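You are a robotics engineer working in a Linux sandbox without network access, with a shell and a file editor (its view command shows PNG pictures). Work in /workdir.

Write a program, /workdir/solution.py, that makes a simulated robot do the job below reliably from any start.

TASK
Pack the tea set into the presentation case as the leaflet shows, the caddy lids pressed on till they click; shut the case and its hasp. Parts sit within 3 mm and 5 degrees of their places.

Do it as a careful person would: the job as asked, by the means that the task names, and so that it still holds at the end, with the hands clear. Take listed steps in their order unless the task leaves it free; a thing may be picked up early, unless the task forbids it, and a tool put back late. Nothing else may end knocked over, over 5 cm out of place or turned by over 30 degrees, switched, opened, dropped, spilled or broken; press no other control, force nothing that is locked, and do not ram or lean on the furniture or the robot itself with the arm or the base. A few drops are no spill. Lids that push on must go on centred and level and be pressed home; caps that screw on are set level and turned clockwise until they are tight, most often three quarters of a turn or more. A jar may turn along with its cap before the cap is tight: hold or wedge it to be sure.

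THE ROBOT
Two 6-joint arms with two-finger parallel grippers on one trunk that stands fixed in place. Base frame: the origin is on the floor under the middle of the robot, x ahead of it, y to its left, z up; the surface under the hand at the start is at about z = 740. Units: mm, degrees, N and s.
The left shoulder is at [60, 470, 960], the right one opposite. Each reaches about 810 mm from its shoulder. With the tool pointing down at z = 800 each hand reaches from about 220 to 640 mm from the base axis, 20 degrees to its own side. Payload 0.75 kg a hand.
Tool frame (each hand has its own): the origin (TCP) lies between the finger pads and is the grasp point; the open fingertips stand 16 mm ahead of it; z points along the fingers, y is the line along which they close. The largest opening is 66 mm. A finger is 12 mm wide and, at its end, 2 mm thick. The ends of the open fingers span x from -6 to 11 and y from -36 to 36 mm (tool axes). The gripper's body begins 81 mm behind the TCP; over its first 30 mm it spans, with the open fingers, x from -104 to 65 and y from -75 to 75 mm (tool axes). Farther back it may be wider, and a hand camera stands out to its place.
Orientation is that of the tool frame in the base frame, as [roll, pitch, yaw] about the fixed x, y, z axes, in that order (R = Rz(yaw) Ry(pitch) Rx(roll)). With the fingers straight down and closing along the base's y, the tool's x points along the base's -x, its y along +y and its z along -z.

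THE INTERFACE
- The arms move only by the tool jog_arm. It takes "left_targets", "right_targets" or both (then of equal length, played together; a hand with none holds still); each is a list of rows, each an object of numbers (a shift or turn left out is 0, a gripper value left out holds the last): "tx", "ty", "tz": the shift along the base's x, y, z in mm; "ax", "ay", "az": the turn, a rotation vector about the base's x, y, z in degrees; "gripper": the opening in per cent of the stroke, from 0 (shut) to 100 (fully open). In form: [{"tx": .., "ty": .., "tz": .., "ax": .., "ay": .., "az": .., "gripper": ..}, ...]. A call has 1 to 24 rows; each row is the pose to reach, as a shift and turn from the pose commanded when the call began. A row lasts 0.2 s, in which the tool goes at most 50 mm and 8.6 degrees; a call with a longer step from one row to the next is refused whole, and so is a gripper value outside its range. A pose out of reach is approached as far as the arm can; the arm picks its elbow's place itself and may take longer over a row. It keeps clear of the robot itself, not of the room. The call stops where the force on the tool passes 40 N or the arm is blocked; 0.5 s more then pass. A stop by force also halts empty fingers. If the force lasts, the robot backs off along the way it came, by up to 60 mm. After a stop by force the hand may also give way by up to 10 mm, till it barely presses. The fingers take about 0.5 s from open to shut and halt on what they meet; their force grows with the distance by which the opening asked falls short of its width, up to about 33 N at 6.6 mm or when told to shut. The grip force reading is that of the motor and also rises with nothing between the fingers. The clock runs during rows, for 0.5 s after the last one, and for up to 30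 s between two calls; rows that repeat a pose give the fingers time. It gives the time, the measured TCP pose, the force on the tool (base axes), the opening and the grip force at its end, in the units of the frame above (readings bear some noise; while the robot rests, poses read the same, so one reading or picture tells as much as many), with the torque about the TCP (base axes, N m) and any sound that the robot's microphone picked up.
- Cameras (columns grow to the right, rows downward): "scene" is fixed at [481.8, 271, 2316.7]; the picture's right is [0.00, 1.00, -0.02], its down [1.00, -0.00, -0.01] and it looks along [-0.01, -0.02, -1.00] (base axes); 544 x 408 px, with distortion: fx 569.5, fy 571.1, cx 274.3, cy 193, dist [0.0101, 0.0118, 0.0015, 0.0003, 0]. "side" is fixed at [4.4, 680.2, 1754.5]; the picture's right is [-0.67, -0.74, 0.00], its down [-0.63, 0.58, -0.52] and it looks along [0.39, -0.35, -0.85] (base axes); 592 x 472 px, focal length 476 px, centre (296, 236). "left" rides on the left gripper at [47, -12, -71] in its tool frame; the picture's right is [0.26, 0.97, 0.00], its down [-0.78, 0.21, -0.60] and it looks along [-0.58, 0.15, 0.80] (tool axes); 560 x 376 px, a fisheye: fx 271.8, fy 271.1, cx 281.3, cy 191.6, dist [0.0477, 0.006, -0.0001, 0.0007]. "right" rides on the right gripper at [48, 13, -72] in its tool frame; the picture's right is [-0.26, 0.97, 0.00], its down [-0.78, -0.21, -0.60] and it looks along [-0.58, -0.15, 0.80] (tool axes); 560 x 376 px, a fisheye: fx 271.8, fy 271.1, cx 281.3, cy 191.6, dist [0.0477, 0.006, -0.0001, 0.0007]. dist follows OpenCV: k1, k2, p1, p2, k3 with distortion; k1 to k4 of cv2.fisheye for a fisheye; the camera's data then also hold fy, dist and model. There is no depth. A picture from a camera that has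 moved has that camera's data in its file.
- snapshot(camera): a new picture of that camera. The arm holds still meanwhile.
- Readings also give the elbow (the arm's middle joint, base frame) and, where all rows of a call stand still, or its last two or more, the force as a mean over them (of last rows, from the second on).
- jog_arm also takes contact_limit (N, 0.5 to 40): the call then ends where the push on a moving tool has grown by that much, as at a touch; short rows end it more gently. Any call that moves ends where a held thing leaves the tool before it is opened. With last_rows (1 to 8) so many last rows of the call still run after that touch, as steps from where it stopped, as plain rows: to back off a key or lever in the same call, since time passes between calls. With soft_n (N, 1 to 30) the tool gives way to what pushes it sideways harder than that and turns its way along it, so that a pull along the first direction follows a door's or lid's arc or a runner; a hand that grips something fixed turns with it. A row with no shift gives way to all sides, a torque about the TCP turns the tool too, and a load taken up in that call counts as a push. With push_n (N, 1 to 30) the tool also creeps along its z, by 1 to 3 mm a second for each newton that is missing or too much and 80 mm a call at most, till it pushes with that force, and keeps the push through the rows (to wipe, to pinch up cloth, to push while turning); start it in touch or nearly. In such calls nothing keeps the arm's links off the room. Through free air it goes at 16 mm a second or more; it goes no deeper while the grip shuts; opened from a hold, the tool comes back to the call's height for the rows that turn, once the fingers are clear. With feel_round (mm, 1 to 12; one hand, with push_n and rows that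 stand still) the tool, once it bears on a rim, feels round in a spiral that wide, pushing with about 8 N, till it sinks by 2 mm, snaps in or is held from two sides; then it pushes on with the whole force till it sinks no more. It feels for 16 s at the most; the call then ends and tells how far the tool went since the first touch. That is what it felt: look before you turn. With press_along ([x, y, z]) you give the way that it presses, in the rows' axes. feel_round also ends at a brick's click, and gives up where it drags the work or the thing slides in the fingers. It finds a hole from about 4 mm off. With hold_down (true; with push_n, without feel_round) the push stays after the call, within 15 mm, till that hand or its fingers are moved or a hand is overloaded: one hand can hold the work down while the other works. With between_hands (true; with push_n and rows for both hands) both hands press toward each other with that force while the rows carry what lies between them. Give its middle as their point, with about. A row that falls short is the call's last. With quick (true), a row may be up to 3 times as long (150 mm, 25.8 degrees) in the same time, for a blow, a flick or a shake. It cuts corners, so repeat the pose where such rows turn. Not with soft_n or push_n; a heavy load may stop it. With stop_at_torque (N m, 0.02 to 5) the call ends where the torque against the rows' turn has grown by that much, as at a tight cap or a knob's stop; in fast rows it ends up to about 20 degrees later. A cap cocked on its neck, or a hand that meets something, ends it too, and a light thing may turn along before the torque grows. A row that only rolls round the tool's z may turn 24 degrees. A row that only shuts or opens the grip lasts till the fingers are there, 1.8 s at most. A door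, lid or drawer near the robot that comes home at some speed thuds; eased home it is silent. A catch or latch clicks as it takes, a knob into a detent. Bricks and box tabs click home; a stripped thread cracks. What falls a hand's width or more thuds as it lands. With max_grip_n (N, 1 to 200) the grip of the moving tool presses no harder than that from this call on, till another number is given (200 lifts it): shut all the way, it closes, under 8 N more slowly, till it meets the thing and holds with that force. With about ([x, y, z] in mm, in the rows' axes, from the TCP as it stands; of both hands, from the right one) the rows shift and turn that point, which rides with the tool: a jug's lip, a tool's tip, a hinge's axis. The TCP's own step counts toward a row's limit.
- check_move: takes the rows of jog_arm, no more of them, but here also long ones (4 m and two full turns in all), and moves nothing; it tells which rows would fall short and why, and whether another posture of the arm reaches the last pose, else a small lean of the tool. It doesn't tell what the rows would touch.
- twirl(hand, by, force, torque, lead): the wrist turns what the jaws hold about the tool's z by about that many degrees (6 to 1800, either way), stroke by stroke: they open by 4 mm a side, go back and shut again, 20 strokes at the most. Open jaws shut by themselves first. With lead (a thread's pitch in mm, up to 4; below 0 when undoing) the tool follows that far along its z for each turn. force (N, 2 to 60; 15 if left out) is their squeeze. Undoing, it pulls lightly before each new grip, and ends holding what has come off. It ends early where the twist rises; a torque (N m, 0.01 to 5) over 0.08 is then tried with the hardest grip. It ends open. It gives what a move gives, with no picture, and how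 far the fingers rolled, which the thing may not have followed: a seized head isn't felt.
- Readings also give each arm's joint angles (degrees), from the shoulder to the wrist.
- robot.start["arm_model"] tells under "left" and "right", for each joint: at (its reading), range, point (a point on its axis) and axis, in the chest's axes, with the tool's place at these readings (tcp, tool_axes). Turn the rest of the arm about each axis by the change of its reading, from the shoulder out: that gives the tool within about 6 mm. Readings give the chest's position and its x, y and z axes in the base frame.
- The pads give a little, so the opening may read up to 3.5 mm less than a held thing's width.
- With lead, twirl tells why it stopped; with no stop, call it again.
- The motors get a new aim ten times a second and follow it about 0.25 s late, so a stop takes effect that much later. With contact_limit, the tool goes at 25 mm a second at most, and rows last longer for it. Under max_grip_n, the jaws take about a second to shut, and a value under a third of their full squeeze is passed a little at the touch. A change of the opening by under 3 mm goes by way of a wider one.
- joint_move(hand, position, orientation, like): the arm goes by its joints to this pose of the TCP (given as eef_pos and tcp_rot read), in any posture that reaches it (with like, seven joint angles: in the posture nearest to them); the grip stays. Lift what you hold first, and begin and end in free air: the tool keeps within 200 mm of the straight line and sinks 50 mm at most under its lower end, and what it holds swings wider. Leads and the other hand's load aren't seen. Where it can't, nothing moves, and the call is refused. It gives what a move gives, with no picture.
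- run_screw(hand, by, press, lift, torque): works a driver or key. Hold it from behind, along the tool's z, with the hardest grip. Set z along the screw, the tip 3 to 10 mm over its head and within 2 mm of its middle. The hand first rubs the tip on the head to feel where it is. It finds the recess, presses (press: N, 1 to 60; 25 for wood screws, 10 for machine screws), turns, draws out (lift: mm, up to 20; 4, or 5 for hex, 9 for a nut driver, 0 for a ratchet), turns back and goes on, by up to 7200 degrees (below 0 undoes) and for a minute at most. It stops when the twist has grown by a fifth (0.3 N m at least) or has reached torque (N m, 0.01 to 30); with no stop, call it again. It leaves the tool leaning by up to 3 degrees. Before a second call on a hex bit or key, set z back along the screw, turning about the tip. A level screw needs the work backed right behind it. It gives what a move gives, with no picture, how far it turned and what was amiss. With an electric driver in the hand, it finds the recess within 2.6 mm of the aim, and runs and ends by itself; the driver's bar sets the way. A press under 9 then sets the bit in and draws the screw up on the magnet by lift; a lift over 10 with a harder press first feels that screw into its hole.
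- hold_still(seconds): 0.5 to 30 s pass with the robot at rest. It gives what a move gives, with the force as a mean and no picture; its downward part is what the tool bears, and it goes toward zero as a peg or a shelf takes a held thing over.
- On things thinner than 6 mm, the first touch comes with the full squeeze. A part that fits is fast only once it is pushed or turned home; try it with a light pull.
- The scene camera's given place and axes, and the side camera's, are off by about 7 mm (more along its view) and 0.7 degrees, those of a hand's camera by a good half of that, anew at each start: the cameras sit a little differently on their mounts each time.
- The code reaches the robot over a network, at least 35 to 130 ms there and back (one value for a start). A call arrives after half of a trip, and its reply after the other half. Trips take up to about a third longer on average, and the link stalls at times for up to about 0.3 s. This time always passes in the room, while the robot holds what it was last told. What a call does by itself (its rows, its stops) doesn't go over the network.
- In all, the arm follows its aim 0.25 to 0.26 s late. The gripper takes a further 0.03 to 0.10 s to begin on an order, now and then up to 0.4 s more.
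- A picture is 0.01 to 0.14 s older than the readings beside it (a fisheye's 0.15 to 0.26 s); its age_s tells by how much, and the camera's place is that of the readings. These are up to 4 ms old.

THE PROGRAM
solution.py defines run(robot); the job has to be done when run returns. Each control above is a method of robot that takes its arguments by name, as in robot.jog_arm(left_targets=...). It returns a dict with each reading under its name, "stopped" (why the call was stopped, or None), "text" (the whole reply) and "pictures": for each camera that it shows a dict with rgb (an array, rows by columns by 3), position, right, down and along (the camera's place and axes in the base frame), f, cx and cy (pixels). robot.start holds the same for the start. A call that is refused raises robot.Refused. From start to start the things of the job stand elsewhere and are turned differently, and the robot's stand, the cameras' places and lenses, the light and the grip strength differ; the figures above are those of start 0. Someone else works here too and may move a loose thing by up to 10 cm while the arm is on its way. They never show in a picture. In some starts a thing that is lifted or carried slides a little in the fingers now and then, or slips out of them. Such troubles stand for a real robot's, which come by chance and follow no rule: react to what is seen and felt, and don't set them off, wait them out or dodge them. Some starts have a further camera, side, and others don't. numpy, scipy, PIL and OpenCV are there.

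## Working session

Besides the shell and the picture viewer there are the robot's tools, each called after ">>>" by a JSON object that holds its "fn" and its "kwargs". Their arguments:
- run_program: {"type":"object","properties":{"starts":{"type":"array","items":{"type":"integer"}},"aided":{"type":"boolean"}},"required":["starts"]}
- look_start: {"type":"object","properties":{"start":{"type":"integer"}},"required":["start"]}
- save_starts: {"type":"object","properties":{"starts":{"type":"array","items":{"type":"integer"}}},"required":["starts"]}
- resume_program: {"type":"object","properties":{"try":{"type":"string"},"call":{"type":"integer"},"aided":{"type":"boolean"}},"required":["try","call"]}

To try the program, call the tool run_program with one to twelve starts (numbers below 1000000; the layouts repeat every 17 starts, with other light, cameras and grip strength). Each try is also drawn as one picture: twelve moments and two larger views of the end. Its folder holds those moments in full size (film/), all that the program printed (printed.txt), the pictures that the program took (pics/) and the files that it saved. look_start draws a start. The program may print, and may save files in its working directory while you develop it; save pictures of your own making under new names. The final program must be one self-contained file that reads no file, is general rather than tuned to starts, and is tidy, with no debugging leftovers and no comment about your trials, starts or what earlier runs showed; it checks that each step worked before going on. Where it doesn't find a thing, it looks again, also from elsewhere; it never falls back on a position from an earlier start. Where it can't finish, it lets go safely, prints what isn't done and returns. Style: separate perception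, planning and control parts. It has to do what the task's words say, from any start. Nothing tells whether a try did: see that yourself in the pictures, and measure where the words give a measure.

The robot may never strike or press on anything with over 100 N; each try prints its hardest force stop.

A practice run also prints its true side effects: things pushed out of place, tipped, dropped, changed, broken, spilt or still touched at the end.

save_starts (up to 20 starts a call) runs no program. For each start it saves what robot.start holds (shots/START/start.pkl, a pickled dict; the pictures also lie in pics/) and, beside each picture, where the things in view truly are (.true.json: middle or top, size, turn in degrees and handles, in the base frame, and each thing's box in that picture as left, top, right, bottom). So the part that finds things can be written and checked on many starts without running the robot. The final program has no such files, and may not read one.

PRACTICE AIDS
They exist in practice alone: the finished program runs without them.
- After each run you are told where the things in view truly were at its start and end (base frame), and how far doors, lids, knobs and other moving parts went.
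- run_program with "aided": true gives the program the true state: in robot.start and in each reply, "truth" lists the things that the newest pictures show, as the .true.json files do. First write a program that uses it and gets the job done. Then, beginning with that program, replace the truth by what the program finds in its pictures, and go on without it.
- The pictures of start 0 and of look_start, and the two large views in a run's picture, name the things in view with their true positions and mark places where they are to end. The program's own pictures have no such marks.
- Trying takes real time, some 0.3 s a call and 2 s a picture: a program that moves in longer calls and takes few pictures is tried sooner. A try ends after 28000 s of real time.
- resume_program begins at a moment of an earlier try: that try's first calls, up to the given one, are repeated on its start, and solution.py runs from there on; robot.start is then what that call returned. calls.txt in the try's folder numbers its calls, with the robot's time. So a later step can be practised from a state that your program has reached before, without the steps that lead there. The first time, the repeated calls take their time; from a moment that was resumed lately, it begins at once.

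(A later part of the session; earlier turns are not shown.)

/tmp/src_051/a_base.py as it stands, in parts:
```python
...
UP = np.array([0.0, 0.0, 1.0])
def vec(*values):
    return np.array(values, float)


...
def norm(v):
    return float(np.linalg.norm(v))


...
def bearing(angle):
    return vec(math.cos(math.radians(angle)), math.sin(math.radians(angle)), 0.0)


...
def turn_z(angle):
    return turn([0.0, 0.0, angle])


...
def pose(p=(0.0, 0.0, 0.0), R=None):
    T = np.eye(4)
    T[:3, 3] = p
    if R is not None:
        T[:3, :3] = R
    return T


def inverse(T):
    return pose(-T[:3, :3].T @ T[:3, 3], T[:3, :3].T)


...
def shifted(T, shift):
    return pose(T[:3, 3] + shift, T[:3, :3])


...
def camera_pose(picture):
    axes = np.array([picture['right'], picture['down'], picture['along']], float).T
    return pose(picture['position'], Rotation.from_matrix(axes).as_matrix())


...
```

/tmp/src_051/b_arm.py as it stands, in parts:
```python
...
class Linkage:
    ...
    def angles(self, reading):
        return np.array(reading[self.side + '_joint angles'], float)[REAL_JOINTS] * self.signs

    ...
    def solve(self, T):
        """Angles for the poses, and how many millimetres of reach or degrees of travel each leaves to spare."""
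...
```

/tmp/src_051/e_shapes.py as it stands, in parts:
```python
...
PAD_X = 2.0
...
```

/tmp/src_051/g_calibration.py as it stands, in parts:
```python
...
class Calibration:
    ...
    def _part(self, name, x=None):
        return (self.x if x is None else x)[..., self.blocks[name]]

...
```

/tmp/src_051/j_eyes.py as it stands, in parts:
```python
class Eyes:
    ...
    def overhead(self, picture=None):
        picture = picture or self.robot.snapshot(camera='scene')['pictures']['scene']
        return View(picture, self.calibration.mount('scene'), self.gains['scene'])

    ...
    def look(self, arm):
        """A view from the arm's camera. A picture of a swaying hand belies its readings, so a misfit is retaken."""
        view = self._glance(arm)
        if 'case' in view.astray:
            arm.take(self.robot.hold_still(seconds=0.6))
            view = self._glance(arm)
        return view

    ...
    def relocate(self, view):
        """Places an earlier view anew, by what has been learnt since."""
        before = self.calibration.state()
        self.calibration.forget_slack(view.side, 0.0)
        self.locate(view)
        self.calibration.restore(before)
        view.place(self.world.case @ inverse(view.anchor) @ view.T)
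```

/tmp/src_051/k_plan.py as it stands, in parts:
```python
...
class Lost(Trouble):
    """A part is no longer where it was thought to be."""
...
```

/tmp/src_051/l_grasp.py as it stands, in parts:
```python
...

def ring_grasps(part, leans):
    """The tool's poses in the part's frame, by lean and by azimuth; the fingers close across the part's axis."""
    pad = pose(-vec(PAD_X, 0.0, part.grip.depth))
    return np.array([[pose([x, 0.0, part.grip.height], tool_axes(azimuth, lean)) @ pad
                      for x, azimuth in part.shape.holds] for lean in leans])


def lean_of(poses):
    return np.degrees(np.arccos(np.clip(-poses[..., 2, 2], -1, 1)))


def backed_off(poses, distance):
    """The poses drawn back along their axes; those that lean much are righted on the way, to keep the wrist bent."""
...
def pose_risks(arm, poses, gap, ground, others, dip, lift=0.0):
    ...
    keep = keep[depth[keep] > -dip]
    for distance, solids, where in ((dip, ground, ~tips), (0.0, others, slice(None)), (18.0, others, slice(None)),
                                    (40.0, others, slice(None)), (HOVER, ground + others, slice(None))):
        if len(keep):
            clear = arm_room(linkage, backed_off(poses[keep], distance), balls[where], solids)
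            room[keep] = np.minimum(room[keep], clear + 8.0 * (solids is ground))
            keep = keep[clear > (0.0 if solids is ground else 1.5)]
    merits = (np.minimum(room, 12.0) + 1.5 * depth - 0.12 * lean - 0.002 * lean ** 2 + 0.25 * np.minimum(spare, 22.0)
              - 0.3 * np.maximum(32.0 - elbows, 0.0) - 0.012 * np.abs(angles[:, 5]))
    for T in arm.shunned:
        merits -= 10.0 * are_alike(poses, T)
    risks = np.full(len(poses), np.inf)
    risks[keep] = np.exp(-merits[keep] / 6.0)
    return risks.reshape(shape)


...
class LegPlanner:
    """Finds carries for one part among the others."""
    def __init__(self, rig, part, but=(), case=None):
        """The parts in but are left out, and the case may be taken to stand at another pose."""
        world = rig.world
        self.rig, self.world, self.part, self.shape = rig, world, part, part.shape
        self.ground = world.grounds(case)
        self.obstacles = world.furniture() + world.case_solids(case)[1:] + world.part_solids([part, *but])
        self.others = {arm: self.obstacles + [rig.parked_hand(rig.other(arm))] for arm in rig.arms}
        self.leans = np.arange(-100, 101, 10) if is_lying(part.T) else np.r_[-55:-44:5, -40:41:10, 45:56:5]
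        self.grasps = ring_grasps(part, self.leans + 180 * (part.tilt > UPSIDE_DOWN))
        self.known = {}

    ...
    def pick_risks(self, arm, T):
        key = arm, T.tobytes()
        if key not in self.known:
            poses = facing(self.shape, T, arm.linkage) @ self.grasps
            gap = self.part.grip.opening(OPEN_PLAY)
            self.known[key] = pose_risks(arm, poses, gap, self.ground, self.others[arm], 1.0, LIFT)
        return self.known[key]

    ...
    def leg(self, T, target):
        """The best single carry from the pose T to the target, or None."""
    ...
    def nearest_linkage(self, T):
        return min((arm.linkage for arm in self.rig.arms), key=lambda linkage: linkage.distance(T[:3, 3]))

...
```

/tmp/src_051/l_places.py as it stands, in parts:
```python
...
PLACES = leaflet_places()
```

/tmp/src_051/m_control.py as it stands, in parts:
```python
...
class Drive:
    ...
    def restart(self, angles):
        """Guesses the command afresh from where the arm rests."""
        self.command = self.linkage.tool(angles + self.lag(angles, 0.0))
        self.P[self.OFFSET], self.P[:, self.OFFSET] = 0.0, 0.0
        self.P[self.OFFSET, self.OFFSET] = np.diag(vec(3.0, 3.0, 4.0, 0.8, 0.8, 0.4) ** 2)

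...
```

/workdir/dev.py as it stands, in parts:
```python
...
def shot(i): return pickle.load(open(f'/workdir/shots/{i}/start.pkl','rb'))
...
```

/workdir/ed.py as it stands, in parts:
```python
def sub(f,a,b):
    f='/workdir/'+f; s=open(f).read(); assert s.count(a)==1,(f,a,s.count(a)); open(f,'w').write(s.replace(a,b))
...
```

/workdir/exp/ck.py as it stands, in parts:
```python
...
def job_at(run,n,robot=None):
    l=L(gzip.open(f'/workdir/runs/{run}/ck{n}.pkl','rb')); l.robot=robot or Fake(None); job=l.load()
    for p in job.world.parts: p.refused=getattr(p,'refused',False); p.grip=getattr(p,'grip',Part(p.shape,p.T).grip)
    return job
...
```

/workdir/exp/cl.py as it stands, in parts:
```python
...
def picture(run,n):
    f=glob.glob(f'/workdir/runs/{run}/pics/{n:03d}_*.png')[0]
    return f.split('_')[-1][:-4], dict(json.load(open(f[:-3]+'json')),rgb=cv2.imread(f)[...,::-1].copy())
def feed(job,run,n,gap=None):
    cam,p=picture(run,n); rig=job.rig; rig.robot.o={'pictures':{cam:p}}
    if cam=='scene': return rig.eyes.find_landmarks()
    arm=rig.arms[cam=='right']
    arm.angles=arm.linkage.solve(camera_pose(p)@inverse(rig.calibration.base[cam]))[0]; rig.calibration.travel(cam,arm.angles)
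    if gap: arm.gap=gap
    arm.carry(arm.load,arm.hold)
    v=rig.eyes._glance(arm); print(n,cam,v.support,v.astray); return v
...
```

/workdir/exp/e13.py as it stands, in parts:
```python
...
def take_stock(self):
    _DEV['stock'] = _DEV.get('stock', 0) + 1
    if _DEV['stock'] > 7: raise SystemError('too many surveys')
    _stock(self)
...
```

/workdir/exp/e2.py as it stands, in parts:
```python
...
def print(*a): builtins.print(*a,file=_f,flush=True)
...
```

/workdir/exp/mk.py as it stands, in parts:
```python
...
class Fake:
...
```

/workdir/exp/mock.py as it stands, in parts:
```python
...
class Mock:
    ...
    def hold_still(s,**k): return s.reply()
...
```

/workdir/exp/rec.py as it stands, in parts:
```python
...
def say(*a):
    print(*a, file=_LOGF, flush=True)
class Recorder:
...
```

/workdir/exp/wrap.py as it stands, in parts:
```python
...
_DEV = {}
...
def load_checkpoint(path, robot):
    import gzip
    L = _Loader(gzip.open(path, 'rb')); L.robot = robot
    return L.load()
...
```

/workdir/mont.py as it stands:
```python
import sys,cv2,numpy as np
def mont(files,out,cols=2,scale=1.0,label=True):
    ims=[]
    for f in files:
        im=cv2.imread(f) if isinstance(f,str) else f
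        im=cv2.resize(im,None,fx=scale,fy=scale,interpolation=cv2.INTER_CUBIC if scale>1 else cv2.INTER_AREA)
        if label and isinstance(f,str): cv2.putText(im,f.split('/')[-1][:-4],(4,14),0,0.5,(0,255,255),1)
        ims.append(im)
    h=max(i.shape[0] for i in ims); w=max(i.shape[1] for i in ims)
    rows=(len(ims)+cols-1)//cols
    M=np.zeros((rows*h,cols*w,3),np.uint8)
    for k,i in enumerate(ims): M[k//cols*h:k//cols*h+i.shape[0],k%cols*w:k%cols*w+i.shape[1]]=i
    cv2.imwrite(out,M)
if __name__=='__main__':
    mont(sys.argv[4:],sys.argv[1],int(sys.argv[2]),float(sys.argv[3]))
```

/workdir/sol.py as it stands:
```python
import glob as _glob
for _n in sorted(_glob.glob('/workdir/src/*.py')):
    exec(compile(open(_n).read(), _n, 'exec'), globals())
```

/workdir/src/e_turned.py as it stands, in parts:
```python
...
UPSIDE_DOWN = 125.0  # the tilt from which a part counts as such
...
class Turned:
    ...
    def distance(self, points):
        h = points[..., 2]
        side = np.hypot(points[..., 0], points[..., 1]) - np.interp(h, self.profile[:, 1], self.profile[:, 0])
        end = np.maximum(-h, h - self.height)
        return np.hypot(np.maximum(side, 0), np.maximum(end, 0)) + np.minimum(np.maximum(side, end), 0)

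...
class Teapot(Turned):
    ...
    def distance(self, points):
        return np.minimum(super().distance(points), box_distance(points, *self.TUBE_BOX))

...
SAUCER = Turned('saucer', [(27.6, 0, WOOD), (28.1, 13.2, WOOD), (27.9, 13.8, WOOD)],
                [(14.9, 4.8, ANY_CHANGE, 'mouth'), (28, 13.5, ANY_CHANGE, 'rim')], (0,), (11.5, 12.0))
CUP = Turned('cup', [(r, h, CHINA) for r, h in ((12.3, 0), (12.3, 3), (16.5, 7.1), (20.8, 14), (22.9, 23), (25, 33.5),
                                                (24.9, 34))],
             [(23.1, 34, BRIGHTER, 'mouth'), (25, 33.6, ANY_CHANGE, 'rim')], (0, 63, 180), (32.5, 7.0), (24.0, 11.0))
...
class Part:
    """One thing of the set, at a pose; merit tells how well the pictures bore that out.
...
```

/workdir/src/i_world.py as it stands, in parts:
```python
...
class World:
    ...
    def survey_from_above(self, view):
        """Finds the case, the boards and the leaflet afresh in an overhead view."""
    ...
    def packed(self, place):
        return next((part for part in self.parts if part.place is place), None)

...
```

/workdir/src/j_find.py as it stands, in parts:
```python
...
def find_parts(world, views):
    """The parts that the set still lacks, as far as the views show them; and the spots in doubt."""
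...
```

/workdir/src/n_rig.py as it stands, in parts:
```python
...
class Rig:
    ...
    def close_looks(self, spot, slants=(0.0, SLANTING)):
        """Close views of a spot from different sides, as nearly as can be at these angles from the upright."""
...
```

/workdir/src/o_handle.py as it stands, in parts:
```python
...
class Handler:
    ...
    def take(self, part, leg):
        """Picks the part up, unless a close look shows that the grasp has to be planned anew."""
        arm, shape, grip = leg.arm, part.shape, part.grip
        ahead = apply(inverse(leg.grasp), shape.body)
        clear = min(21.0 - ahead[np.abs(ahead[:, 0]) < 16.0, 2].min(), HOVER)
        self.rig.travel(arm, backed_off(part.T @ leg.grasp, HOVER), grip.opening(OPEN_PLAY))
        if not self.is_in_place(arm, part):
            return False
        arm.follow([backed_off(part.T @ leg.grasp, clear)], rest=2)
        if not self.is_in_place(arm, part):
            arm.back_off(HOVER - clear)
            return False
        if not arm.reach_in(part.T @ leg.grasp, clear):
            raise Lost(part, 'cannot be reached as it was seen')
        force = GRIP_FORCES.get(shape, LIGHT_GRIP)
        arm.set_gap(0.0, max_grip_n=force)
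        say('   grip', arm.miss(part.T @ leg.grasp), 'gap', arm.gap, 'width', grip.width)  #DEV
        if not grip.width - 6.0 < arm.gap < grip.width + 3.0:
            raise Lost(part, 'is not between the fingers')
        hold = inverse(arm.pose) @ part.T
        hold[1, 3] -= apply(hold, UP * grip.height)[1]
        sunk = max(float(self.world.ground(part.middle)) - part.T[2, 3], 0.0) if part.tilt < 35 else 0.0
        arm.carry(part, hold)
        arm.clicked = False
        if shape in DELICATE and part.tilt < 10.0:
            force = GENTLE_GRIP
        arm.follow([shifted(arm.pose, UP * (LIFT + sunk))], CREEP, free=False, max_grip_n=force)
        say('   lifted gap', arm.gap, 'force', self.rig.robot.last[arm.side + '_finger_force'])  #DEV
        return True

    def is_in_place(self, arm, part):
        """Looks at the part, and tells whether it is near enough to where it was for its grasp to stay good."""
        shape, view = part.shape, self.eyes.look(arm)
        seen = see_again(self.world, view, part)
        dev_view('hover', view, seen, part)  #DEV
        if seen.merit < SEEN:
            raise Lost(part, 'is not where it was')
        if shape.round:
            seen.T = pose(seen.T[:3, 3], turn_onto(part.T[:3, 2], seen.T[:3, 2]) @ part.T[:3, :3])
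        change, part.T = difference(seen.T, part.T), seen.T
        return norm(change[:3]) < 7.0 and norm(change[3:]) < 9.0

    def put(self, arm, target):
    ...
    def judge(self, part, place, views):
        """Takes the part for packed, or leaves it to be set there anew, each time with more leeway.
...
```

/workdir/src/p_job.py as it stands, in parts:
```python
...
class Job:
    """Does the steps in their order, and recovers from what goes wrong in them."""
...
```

```bash
cd /workdir && for s in 116 118 122; do echo "== $s"; ls runs/052_start$s/pics | grep png | sed 's/.png//;s/_left/l/;s/_right/r/;s/_scene/SCENE/' | tr '\n' ' '; echo; done; sed -n '1,75p' src/g_calibration.py
```

```text
== 116
000l 000r 000SCENE 000_side 004SCENE 006l 009l 011l 014l 016l 019l 021l 025r 027r 030r 032r 035r 037r 040r 042r 045r 047r 051l 054l 064l 067l 076l 080l 082l 090l 095l 099r 101r 109r 112r 120r 123l 126l 134l 136l 144l 146l 148l 155l 157l 163l 165l 167l 175l 177l 187l 189l 192l 199l 205l 208r 210r 217r 219r 226r 229l 231l 238l 243l 247r 249r 256r 258r 267r 278r 282l 284l 291l 295l 298r 300r 308r 310r 318r 322l 324l 330l 335l 339r 341r 349r 351r 362r 365l 367l 376l 378l 389l 392r 394r 398SCENE 400l 402l 404l 406l 408l 410l 412l 415r 417r 420r 422r 424r 426r 428r 430r 432r 434r 441r 444r 453r 455r 457r 463r 465r 475r 477r 479r 486r 488r 494r 496r 498r 506r 508r 519r 521r 523r 532r 534r 542r 544r 546r 549r 551r 558r 568r 571r 573r 584SCENE 586l 588l 590l 592l 594l 596l 598l 601r 603r 605r 607r 609r 611r 613r 617r 619r 626SCENE 628l 630l 632l 634l 636l 638l 640l 643r 645r 647r 649r 651r 653r 655r 657r 660r 663r 665r 675r 680r 683r 685r 691r 693r 703r 705r 707r 709r 711r 720r 722r 729r 731r 733r 735r 737r 745r 751r 753r 755r 763r 766r 771r 773r 776l 778l 780l 782l 786r 809SCENE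 811l 817l 
== 118
000l 000r 000SCENE 000_side 004SCENE 006l 010l 012l 015l 017l 021r 023r 026r 029r 031r 034r 036r 038r 041r 045r 049r 052r 056l 059l 068l 074l 078r 080r 098SCENE 100l 102l 110l 116l 121r 123r 134r 136r 147r 152l 154l 166SCENE 168l 170l 172l 174l 178r 180r 182r 184r 186r 189r 191r 193r 195r 199l 201l 207l 214l 217r 219r 229r 231r 241r 243r 245r 251r 253r 263r 265r 267r 276r 278r 284r 288r 291r 294l 296l 304l 309l 312r 314r 322r 324r 332r 334r 336r 338r 340r 349r 356r 359l 361l 368l 373l 376r 378r 386r 388r 394r 397l 399l 406l 410l 413r 415r 423r 425r 431r 433r 435r 447r 449r 456r 459l 461l 472l 477l 480r 482r 491r 493r 502r 504r 506r 512r 514r 523r 526r 528r 534r 536r 545r 547r 549r 556r 558r 563r 565r 567r 574r 576r 585r 588r 590r 599SCENE 601l 603l 605l 607l 610r 612r 614r 616r 618r 620r 622r 624r 627r 630r 632r 639r 641r 647r 649r 651r 653r 655r 661r 668r 671r 673r 680r 682r 689r 691r 693r 695r 697r 703r 711r 714r 716r 723r 725r 733r 736SCENE 738l 740l 742l 744l 746l 749r 751r 753r 755r 757r 759r 761r 763r 766r 769r 771r 782r 784r 794r 796r 798r 804r 806r 811r 814r 816r 818r 820r 822r 824r 826r 834r 836r 838r 858SCENE 860r 866r 
== 122
000l 000r 000SCENE 000_side 004SCENE 006l 009l 011l 014l 016l 019l 021l 024l 028r 030r 033r 035r 038r 040r 042r 045r 047r 054r 060r 063r 065r 080SCENE 082l 084l 093l 095l 103l 107l 109l 116l 118l 125l 129l 131l 142l 144l 155l 159l 161l 170l 172l 180l 183l 185l 197l 199l 206l 210l 212l 218l 224l 227r 229r 236r 238r 247r 250l 252l 259l 263l 266r 268r 275r 277r 283r 288l 290l 296l 301l 305r 307r 313r 315r 325r 328l 330l 342l 347l 350r 352r 359r 361r 369r 372r 374r 376r 385r 387r 397r 400r 402r 408r 410r 415r 418r 420r 426r 428r 434r 436r 438r 447r 449r 458r 460r 462r 469r 475r 478l 480l 487l 489l 494l 498r 500r 507r 509r 516r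 519r 522r 530r 532r 538r 542SCENE 544l 546l 548l 550l 552l 554l 556l 558l 561r 563r 565r 567r 569r 572r 574r 576r 583r 585r 590r 592r 594r 601r 603r 605r 612r 614r 616r 618r 620r 626r 636r 640r 642r 651r 653r 659r 661r 664l 666l 668l 670l 673l 694SCENE 696l 702l 

# ======================================================================
# Perception: a Kalman filter on the arms' errors, the cameras' mounts and the fixed landmarks
# ======================================================================

def small_poses(steps):
    """Poses of an array of shifts and rotation vectors."""
    T = np.zeros(steps.shape[:-1] + (4, 4))
    T[..., :3, :3] = Rotation.from_rotvec(steps[..., 3:].reshape(-1, 3), degrees=True).as_matrix().reshape(
        steps.shape[:-1] + (3, 3))
    T[..., :3, 3] = steps[..., :3]
    T[..., 3, 3] = 1.0
    return T


def table_poses(places):
    """Poses on the table of an array of x, y and yaw."""
    zero = np.zeros(places.shape[:-1] + (1,))
    return small_poses(np.concatenate([places[..., :2], zero + TABLE_Z, zero, zero, places[..., 2:]], -1))


class Calibration:
    """Knows where the tools and cameras truly are, and the poses of the case and the boards."""

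    JOINT_ERROR = [2.0, 2.0, 2.0, 3.0, 3.0, 3.0]
    SLACK = vec(0.15, 0.15, 0.15, 0.2, 0.2, 0.2)
    SLACK_TRAVEL = 25.0

    def __init__(self, start, linkages):
        self.linkages = linkages
        self.blocks, self.x, self.P = {}, np.zeros(0), np.zeros((0, 0))
        self.base, self.last_angles = {}, {}
        for side in SIDES:
            self.base[side] = inverse(read_pose(start, side)) @ camera_pose(start['pictures'][side])
            self.last_angles[side] = linkages[side].angles(start)
            self._add((side, 'joints'), self.JOINT_ERROR)
            self._add((side, 'sag'), [0.5, 0.5, 0.5, 0.5])
            self._add((side, 'stand'), [1.0, 1.0, 3.0, 0.1, 0.1, 0.1])
            self._add((side, 'slack'), self.SLACK)
            self._add((side, 'mount'), [3.5, 3.5, 3.5, 0.3, 0.3, 0.3])
        self.base['scene'] = camera_pose(start['pictures']['scene'])
        self._add(('scene', 'mount'), [6.0, 6.0, 12.0, 0.6, 0.6, 0.6])

    def _add(self, name, sigmas):
        n, m = len(self.x), len(sigmas)
        self.blocks[name] = slice(n, n + m)
        self.x = np.r_[self.x, np.zeros(m)]
        self.P = np.pad(self.P, (0, m))
        self.P[n:, n:] = np.diag(np.square(sigmas))

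    def _part(self, name, x=None):
        return (self.x if x is None else x)[..., self.blocks[name]]

    def loosen(self, name, sigmas):
        block = self.blocks[name]
        self.P[block, block] += np.diag(np.square(sigmas))

    def set_landmark(self, name, T, sigmas=(25.0, 25.0, 5.0)):
        if name not in self.blocks:
            self._add(name, sigmas)
        block = self.blocks[name]
        self.x[block] = T[0, 3], T[1, 3], heading(T[:3, 0])
        self.P[block], self.P[:, block] = 0.0, 0.0
        self.loosen(name, sigmas)

    def landmark(self, name, x=None):
        return table_poses(self._part(name, x))

    def joint_errors(self, side, angles, x=None):
        errors = self._part((side, 'joints'), x) + self._part((side, 'slack'), x) + 0 * angles
        errors[..., 1:5] += self._part((side, 'sag'), x) * self.linkages[side].loads(angles)[..., 1:5]
        return errors

    def stand(self, side, x=None):
        shoulder = pose(self.linkages[side].shoulder)
```

```bash
cd /workdir && cat > exp/t.py <<'EOF'
from cl import *
run,upto=sys.argv[1],int(sys.argv[2])
s=int(run.split('start')[1]); job=Job(Fake(shot(s))); rig=job.rig; W=job.world
W.survey_from_above(rig.eyes.overhead(rig.robot.start['pictures']['scene']))
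ns=sorted(int(os.path.basename(f).split('_')[0]) for f in glob.glob(f'/workdir/runs/{run}/pics/*.png'))
V=[feed(job,run,n,66) for n in ns if 0<n<=upto][1:]
for v in V: rig.eyes.relocate(v)
found,doubt=find_parts(W,V); W.parts=found
print('stand',rig.calibration._part(('right','stand')),rig.calibration._part(('right','joints')))
for p in found:
    if p.shape is CUP:
        L=LegPlanner(rig,p); print(p.middle,'%.0f %.2f'%(p.tilt,p.merit),'%.0f'%rig.arms[1].linkage.distance(p.middle),L.pick_risks(rig.arms[1],p.T).min())
EOF
(./py exp/t.py 052_start118 52 | grep -v "{" > v/o1.txt 2>&1 & ./py exp/t.py 052_start122 42 | grep -v "{" > v/o2.txt 2>&1; wait); cat v/o1.txt v/o2.txt
P=runs/052_start116/pics; Q=runs/052_start118/pics; ./py mont.py v/a.png 4 0.8 $P/571_right.png $P/573_right.png $P/617_right.png $P/619_right.png $P/663_right.png $P/665_right.png $Q/588_right.png $Q/590_right.png
```

```text
stand [ 0.3 -0.3  1.3 -0.1 -0.   0. ] [ 0.7  0.6 -0.1 -3.4  1.   0.6]
[ 525.1 -580.1  765. ] 0 0.79 478 0.05411395251422534
[ 544.4 -435.1  765. ] 0 0.74 486 0.054113889560080085
[ 292.8 -348.2  765. ] 0 0.79 263 0.054113884344424455
[698.5  40.7 761.5] 61 0.51 818 inf
stand [-0.  -0.2 -1.1 -0.   0.  -0. ] [-0.   0.1 -0.8  0.2 -0.9 -0.5]
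[ 774.  -257.4  757. ] 0 0.74 745 1.0602687495912242
[ 543.2 -454.9  759.6] 65 0.72 483 0.07112967092608635
[ 355.6 -106.7  757. ] 0 0.70 468 0.05411392426222926
[ 319.5 -238.4  759.8] 63 0.72 348 0.06333047783002715
```

View /workdir/v/a.png

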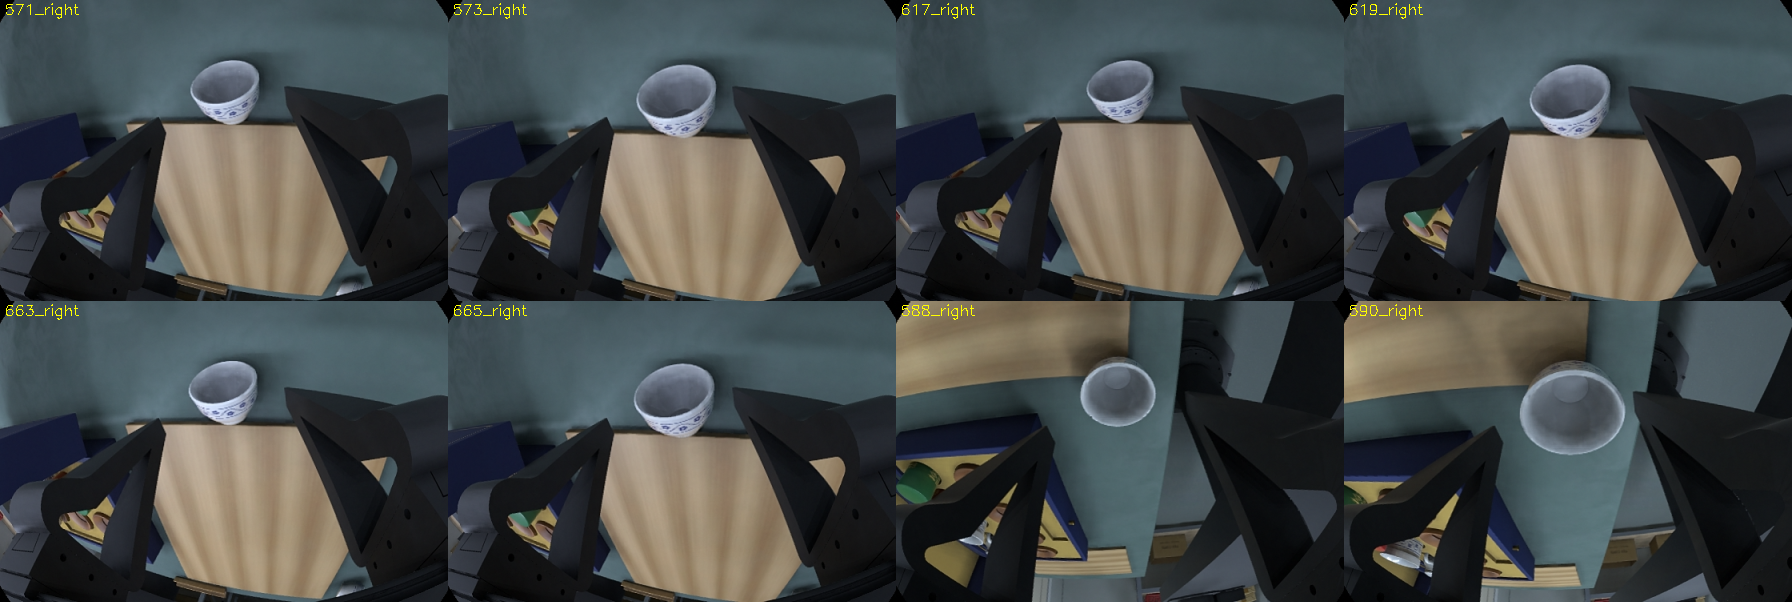

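```bash
cd /workdir && cat > exp/t.py <<'EOF'
from cl import *
job=Job(Fake(shot(116))); C=job.rig.calibration; L=C.linkages['right']
for n in (571,573,617,619,663,665):
    cam,p=picture('052_start116',n); T=camera_pose(p)@inverse(C.base[cam]); print(n,T[:3,3],lean_of(T).round(),*L.solve(T), L.solve(T@pose(vec(0,0,40))))
job=job_at('052_start125',465); W=job.world; rig=job.rig; arm=rig.arms[1]
for shape in (CUP,SAUCER):
  for d in range(735,765,3):
    p=arm.linkage.shoulder*vec(1,1,0)+d*bearing(12)+740*UP
    part=Part(shape,pose(p,turn_z(12))); L=LegPlanner(rig,part); L.leans=np.array([55,58,60,62]); L.grasps=ring_grasps(part,L.leans); r=L.pick_risks(arm,part.T)
    print(shape.name,d,r.min(1))
EOF
./py exp/t.py; grep -n "def are_alike" -A6 src/*.py; grep -n "" runs/052_start116/calls.txt | cut -d: -f2 | awk '$1>=522 && $1<=536' | tr '\n' ';'; sed -n '75,100p' src/g_calibration.py
```

```text
571 [ 661.4 -358.9  836.2] 18.0 [  4.9  61.1  33.9  17.5  79.9 170.4] 6.192003941067696 (array([  6.1,  65.2,  33.2,  17.6,  76.4, 170.5]), np.float64(6.061342324852987))
573 [ 663.4 -351.5  815. ] 18.0 [  5.5  66.2  27.9  17.5  82.  171.1] 4.950347162291507 (array([  6.7,  70.7,  26.1,  17.6,  79. , 171.3]), np.float64(-1.8597406490939292))
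617 [ 661.1 -360.6  839.9] 18.0 [  4.8  59.7  36.1  17.4  78.5 170.4] 6.117490586391696 (array([  6. ,  63.8,  35.2,  17.5,  75.1, 170.5]), np.float64(5.9695572717928655))
619 [ 662.7 -352.   812.8] 18.0 [  5.5  65.8  29.1  17.5  81.2 170.9] 5.346811905800351 (array([  6.7,  70.4,  27.2,  17.5,  78.3, 171.2]), np.float64(-1.3065832553073875))
663 [ 660.2 -360.9  836.1] 18.0 [  4.7  59.4  37.4  17.8  77.5 169.7] 7.21274407771719 (array([  5.9,  63.7,  36.3,  17.9,  74.2, 169.8]), np.float64(7.026934339736968))
665 [ 661.4 -352.3  813.5] 18.0 [  5.5  64.9  30.8  17.6  80.4 170.6] 5.902013298331937 (array([  6.6,  69.4,  29.2,  17.7,  77.4, 170.8]), np.float64(0.2032784962164058))
cup 735 [1.  1.4 1.6 1.8]
cup 738 [1.  1.4 1.6 1.9]
cup 741 [ 1. inf inf inf]
cup 744 [1.1 inf inf inf]
cup 747 [inf inf inf inf]
cup 750 [inf inf inf inf]
cup 753 [inf inf inf inf]
cup 756 [inf inf inf inf]
cup 759 [inf inf inf inf]
cup 762 [inf inf inf inf]
saucer 735 [inf inf inf inf]
saucer 738 [1.7 inf inf inf]
saucer 741 [inf inf inf inf]
saucer 744 [inf inf inf inf]
saucer 747 [inf inf inf inf]
saucer 750 [inf inf inf inf]
saucer 753 [inf inf inf inf]
saucer 756 [inf inf inf inf]
saucer 759 [inf inf inf inf]
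saucer 762 [inf inf inf inf]
src/k_plan.py:29:def are_alike(poses, T):
src/k_plan.py-30-    """Which of the poses lie within a hand's width and some 25 degrees of T."""
src/k_plan.py-31-    near = np.linalg.norm(poses[:, :3, 3] - T[:3, 3], axis=1) < 100.0
src/k_plan.py-32-    return near & (np.sum(poses[:, :3, :3] * T[:3, :3], (1, 2)) > 2.8)
src/k_plan.py-33-
src/k_plan.py-34-
src/k_plan.py-35-def room_of(points, radii, solids):
522 846.0 s snapshot;523 847.4 s jog_arm;524 847.5 s snapshot;525 849.0 s jog_arm;526 850.2 s jog_arm;527 851.4 s jog_arm;528 853.3 s jog_arm;529 854.3 s jog_arm;530 855.1 s jog_arm;531 857.2 s jog_arm;532 862.8 s jog_arm;533 864.3 s jog_arm;534 864.4 s snapshot;535 866.5 s jog_arm;536 866.6 s snapshot;        shoulder = pose(self.linkages[side].shoulder)
        return shoulder @ small_poses(self._part((side, 'stand'), x)) @ inverse(shoulder)

    def tool(self, side, angles, x=None):
        """The tool's true pose at the angles that the motors read."""
        return self.stand(side, x) @ self.linkages[side].tool(angles + self.joint_errors(side, angles, x))

    def angles_for(self, side, T):
        """The angles that the motors have to read for the tool to be at T, and the reach to spare."""
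        true, spare = self.linkages[side].solve(inverse(self.stand(side)) @ T)
        return true - self.joint_errors(side, true - self._part((side, 'joints'))), spare

    def mount(self, name, x=None):
        return self.base[name] @ small_poses(self._part((name, 'mount'), x))

    def seat_camera(self, side, position):
        self.x[self.blocks[side, 'mount']][:3] = apply(inverse(self.base[side]), position)

    def state(self):
        return self.x.copy(), self.P.copy()

    def restore(self, state):
        self.x, self.P = (array.copy() for array in state)

    def forget_slack(self, side, keep):
        block = self.blocks[side, 'slack']
```

```bash
cd /workdir && cat > exp/t.py <<'EOF'
from cl import *
job=job_at('052_start125',465); W=job.world; rig=job.rig; arm=rig.arms[1]; K=arm.linkage
print(K.hand,K.upper,K.fore)
def left(T): return K.upper+K.fore-norm(T[:3,3]-T[:3,2]*K.hand-K.shoulder)
for d in (720,745,755):
  p=K.shoulder*vec(1,1,0)+d*bearing(12)+740*UP
  part=Part(CUP,pose(p,turn_z(12)))
  for lean in (50,55,58,62):
    T=part.T@ring_grasps(part,[lean])[0,0]
    print(d,lean,[(round(left(X),1),K.solve(X)[0][[1,2,4]].round().tolist()) for X in (T,shifted(T,22*UP),backed_off(T,30),backed_off(T,62))])
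EOF
./py exp/t.py; cat exp/mock.py
```

```text
199.7190526714965 305.8756610127717 299.97223204823473
720 50 [(40.4, [63.0, 53.0, 13.0]), (42.1, [61.0, 54.0, 15.0]), (55.1, [57.0, 60.0, 17.0]), (64.9, [51.0, 65.0, 22.0])]
720 55 [(49.9, [63.0, 58.0, 4.0]), (52.2, [60.0, 59.0, 6.0]), (62.2, [56.0, 64.0, 12.0]), (65.4, [51.0, 65.0, 22.0])]
720 58 [(54.8, [62.0, 60.0, 1.0]), (57.4, [60.0, 62.0, 1.0]), (66.2, [56.0, 65.0, 9.0]), (65.7, [51.0, 65.0, 22.0])]
720 62 [(60.2, [63.0, 63.0, 7.0]), (63.3, [60.0, 64.0, 6.0]), (71.2, [56.0, 67.0, 5.0]), (66.1, [51.0, 65.0, 22.0])]
745 50 [(15.5, [71.0, 37.0, 22.0]), (17.1, [68.0, 39.0, 23.0]), (30.1, [63.0, 47.0, 23.0]), (39.9, [57.0, 53.0, 28.0])]
745 55 [(25.1, [69.0, 44.0, 12.0]), (27.3, [66.0, 46.0, 13.0]), (37.2, [62.0, 52.0, 18.0]), (40.4, [57.0, 53.0, 28.0])]
745 58 [(30.0, [68.0, 47.0, 6.0]), (32.5, [66.0, 49.0, 8.0]), (41.3, [61.0, 54.0, 15.0]), (40.7, [57.0, 53.0, 28.0])]
745 62 [(35.5, [68.0, 51.0, 1.0]), (38.5, [65.0, 52.0, 1.0]), (46.3, [61.0, 56.0, 11.0]), (41.1, [57.0, 54.0, 28.0])]
755 50 [(5.6, [76.0, 27.0, 27.0]), (7.1, [73.0, 29.0, 28.0]), (20.1, [66.0, 41.0, 27.0]), (29.9, [60.0, 47.0, 31.0])]
755 55 [(15.2, [73.0, 37.0, 15.0]), (17.3, [70.0, 39.0, 17.0]), (27.2, [65.0, 46.0, 21.0]), (30.4, [59.0, 48.0, 31.0])]
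755 58 [(20.1, [72.0, 41.0, 10.0]), (22.6, [69.0, 43.0, 11.0]), (31.3, [64.0, 48.0, 18.0]), (30.7, [59.0, 48.0, 31.0])]
755 62 [(25.6, [71.0, 45.0, 2.0]), (28.6, [68.0, 47.0, 4.0]), (36.4, [63.0, 51.0, 13.0]), (31.1, [59.0, 48.0, 31.0])]
"planning-level dry run: perfect arms, perception stubbed"
import sys,types
from mk import *
import sol
G=vars(sol)
class Mock:
    class Refused(Exception): pass
    def __init__(s,rig,start):
        s.rig=rig; s.start=start; s.n=0; s.t=0; s.snaps=0
        s.T={a.side:a.linkage.tool(a.angles) for a in rig.arms}; s.gap={a.side:66. for a in rig.arms}; s.last=s.reply()
        for a in rig.arms: a.drive.command=s.T[a.side]; a.robot=s; a.drive.x[:]=0; a.drive.learn=lambda *a:None; a.drive.restart=lambda *a:None
        rig.robot=rig.eyes.robot=s
    def note(s,*a,**k): pass
    def reply(s):
        o=dict(stopped=None,text='',time_s=s.t)
        for k,T in s.T.items(): o.update({k+'_eef_pos':T[:3,3].copy(),k+'_tcp_rot':Rotation.from_matrix(T[:3,:3]).as_euler('xyz',degrees=True),k+'_finger_gap':s.gap[k],k+'_force':[0,0,0],k+'_finger_force':0.})
        s.last=o; return o
    def jog_arm(s,**k):
        s.n+=1
        for side in SIDES:
            rows=k.get(side+'_targets')
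            if rows:
                assert len(rows)<=24; s.t+=.2*len(rows)+.5; r=rows[-1]; s.T[side]=moved(s.T[side],np.array([r.get(x,0) for x in ROW_KEYS]))
                if 'gripper' in r:
                    s.gap0=s.gap[side]; s.gap[side]=r['gripper']*.66
                    if r['gripper']==0 and 'max_grip_n' in k:
                        arm=s.rig.arms[side=='right']; p=min(s.rig.world.parts,key=lambda p:norm(p.middle-arm.pose[:3,3]))
                        s.gap[side]=26 if s.rig.world.lid_touched else p.grip.width-1 if k['max_grip_n']<100 else s.gap0-14
        o=s.reply()
        o['heard']='snap' if s.n%2==0 else None
        return o
    def hold_still(s,**k): return s.reply()
    def snapshot(s,camera):
        s.n+=1; s.snaps+=1; p=dict(s.start['pictures'][camera])
        if camera!='scene':
            C=s.T[camera]@s.rig.calibration.base[camera]; p.update(position=C[:3,3],right=C[:3,0],down=C[:3,1],along=C[:3,2])
        return dict(s.reply(),pictures={camera:p})
DEEP='deep' in sys.argv
def stub(name,f):
    orig=G[name]
    def g(*a,**k):
        if DEEP: orig(*a,**k)
        return f(*a,**k)
    G[name]=g
stub('see_again',lambda w,v,p,*a,**k:Part(p.shape,w.dropped(p.shape,pose(p.T[:3,3],turn_onto(p.T[:3,2],UP)@p.T[:3,:3])) if 1<p.tilt<22 and getattr(p,'touched',0) else p.T,.9))
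stub('see_packed',lambda w,v,p,*a,**k:Part(p.shape,p.T,.9))
def _ih(v,tool,part,hold): return Part(part.shape,tool@hold,.9)
stub('see_in_hand',_ih)
_carry=Arm.carry
def carry(s,p,h):
    if p: p.touched=1
    _carry(s,p,h)
Arm.carry=carry
def locate(s,v): v.support={}; v.astray=[]; v.anchor=s.world.case
Eyes.locate=locate
VERB='v' in sys.argv
G['say']=lambda *a:print(*a) if VERB or not str(a[0]).startswith('  ') else None
G['dev_trouble']=lambda e:(print('!!',e),isinstance(e,Trouble) or __import__('traceback').print_exc())
G['dev_view']=G['checkpoint']=G['dev_note']=G['dev_snap']=lambda *a,**k:None
def _hasp(w,v):
    w.looks=getattr(w,'looks',0)+1; return (5,np.zeros(3)) if w.looks<3 else (90,np.zeros(3))
G['see_hasp']=_hasp
def mock_rig(i):
    rig,D=rig_of(i); return rig,Mock(rig,next(calls_of(RUNS[i]))[2])

def stock(s): raise SystemExit('stock wanted: '+str([x.name for x in s.world.missing()]))
Rig.take_stock=stock
def bearings(s):
    for a in s.arms: s.park(a)
Rig.get_bearings=bearings
def mock_job(i):
    rig,m=mock_rig(i); rig.world.unknown=[]; rig.world.lid_touched=rig.world.hasp_shut=False; job=Job.__new__(Job); job.rig=rig; job.world=rig.world; job.handler=Handler(rig); job.inspected=False; return job,m
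if __name__=='__main__':
    for i in [int(a) for a in sys.argv[1:] if a.isdigit()]:
        job,m=mock_job(i); t0=time.process_time(); print('=====',i,job.world.case[:2,3],job.world.middle[:2])
        if 'haul' in sys.argv: G['PLACES']=[]
        try: job.work()
        except (Trouble,SystemExit) as e: print('FAILED',e)
        print('calls',m.n,'cpu %.0f'%(time.process_time()-t0),flush=True)
```

```bash
cd /workdir && cat > /tmp/e.py <<'EOF'
import sys; sys.path.insert(0,'/workdir')
from ed import *
f='src/o_handle.py'
s=open('/workdir/'+f).read().replace('self.is_in_place(arm, part)','self.is_in_place(part, leg)'); open('/workdir/'+f,'w').write(s)
sub(f,'''    def is_in_place(self, arm, part):''','''    def is_in_place(self, part, leg):''')
sub(f,'''        shape, view = part.shape, self.eyes.look(arm)
''','''        shape, view = part.shape, self.eyes.look(leg.arm)
''')
sub(f,'''        return norm(change[:3]) < 7.0 and norm(change[3:]) < 9.0
''','''        return norm(change[:3]) < 7.0 and norm(change[3:]) < 9.0 and leg.arm.linkage.solve(part.T @ leg.grasp)[1] > 0.0
''')
sub(f,'''            raise Lost(part, 'cannot be reached as it was seen')''','''            arm.shunned.append(part.T @ leg.grasp)
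            raise Lost(part, 'cannot be reached as it was seen')''')
f='src/l_grasp.py'
sub(f,'''              - 0.3 * np.maximum(32.0 - elbows, 0.0) - 0.012 * np.abs(angles[:, 5]))''',
'''              - 0.8 * np.maximum(5.0 - spare, 0.0) - 0.3 * np.maximum(32.0 - elbows, 0.0)
              - 0.012 * np.abs(angles[:, 5]))''')
sub(f,'''def ring_grasps(part, leans):
    """The tool's poses in the part's frame, by lean and by azimuth; the fingers close across the part's axis."""
    pad = pose(-vec(PAD_X, 0.0, part.grip.depth))
''','''def ring_grasps(part, leans, distance):
    """The tool's poses in the part's frame, by lean and by azimuth; the fingers close across the part's axis.

    A part at such a distance from the shoulder that the arm hardly reaches it is taken nearer to the fingertips.
    """
    depth = max(part.grip.depth, min(part.grip.depth + distance - 736.0, 12.0))
    pad = pose(-vec(PAD_X, 0.0, depth))
''')
sub(f,'''        self.grasps = ring_grasps(part, self.leans + 180 * (part.tilt > UPSIDE_DOWN))
''','''        self.grasps = ring_grasps(part, self.leans + 180 * (part.tilt > UPSIDE_DOWN),
                                  self.nearest_linkage(part.T).distance(part.middle))
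''')
EOF
python3 /tmp/e.py; grep -n "ring_grasps" src/*.py
cat > exp/e22.py <<'EOF'

def dev_begin(robot):
    robot = _DEV['robot'] = Recorder(robot)
    run, n = ('052_start119', 501) if robot.start['time_s'] > 830 else ('052_start125', 465)
    _DEV['base'] = n; job = load_checkpoint('/workdir/runs/%s/ck%s.pkl' % (run, n), robot)
    for arm in job.rig.arms:
        arm.take(robot.hold_still(seconds=0.5)); arm.drive.restart(arm.angles)
    if n == 501:
        part = job.world.packed(PLACES[12])
        job.handler.judge(part, part.place, [job.rig.eyes.look(job.rig.arms[1])])
        for place in PLACES[9:12]:
            say('-- again', place.name)
            part = job.world.packed(place)
            job.handler.judge(part, place, job.rig.close_looks(part.top, [0.0]))
    else:
        job.rig.take_stock()
    return robot, job
EOF
./build exp/rec.py exp/wrap.py exp/e13.py exp/e22.py; (timeout 200 ./py exp/mock.py 3 > v/o1.txt 2>&1 & timeout 200 ./py exp/mock.py 14 > v/o2.txt 2>&1; wait); tail -12 v/o1.txt; tail -12 v/o2.txt
```

```text
src/l_grasp.py:11:def ring_grasps(part, leans, distance):
src/l_grasp.py:114:        self.grasps = ring_grasps(part, self.leans + 180 * (part.tilt > UPSIDE_DOWN),
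3867 solution.py
 leg saucer 2 right risk 0.75 lean 20 tilt 0 final
 leg saucer 3 right risk 0.30 lean 10 tilt 0 final
 leg saucer 4 right risk 0.23 lean 0 tilt 0 final
 leg cup 1 right risk 0.57 lean 0 tilt 0 [337.17   5.17 740.  ]
 leg cup 1 left risk 0.21 lean 0 tilt 0 final
 leg cup 2 right risk 0.84 lean 24 tilt 64 final
 leg cup 3 right risk 2.25 lean 50 tilt 0 final
 leg cup 4 right risk 0.51 lean 34 tilt 64 final
 leg scoop right risk 0.69 lean 5 tilt 5 final
 lid left lean 80 40
 hasp left lean 42
calls 504 cpu 23
 leg saucer 2 right risk 0.47 lean 10 tilt 0 final
 leg saucer 3 right risk 0.20 lean 0 tilt 0 final
 leg saucer 4 right risk 0.19 lean 11 tilt 11 final
 leg cup 1 right risk 0.65 lean 30 tilt 0 final
 leg cup 2 right risk 0.32 lean 10 tilt 0 final
 leg cup 3 right risk 1.00 lean 17 tilt 63 [ 454.49 -320.38  751.79]
 leg cup 3 right risk 0.17 lean 0 tilt 0 final
 leg cup 4 right risk 0.52 lean 35 tilt 65 final
 leg scoop right risk 0.38 lean 0 tilt 0 final
 lid right lean 80 40
 hasp right lean 42
calls 472 cpu 22
```

```bash
cd /workdir && ./final && cp solution.py /tmp/solution_053.py && rm -rf /tmp/src_053 && cp -r src /tmp/src_053
```

```text
3709 solution.py
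undefined self top
unused arg eye outline
unused local weights __init__
unused local weights __init__
unused local weights explain
unused local weights explain
longest 120 over 120: 0 over 130: 0
```

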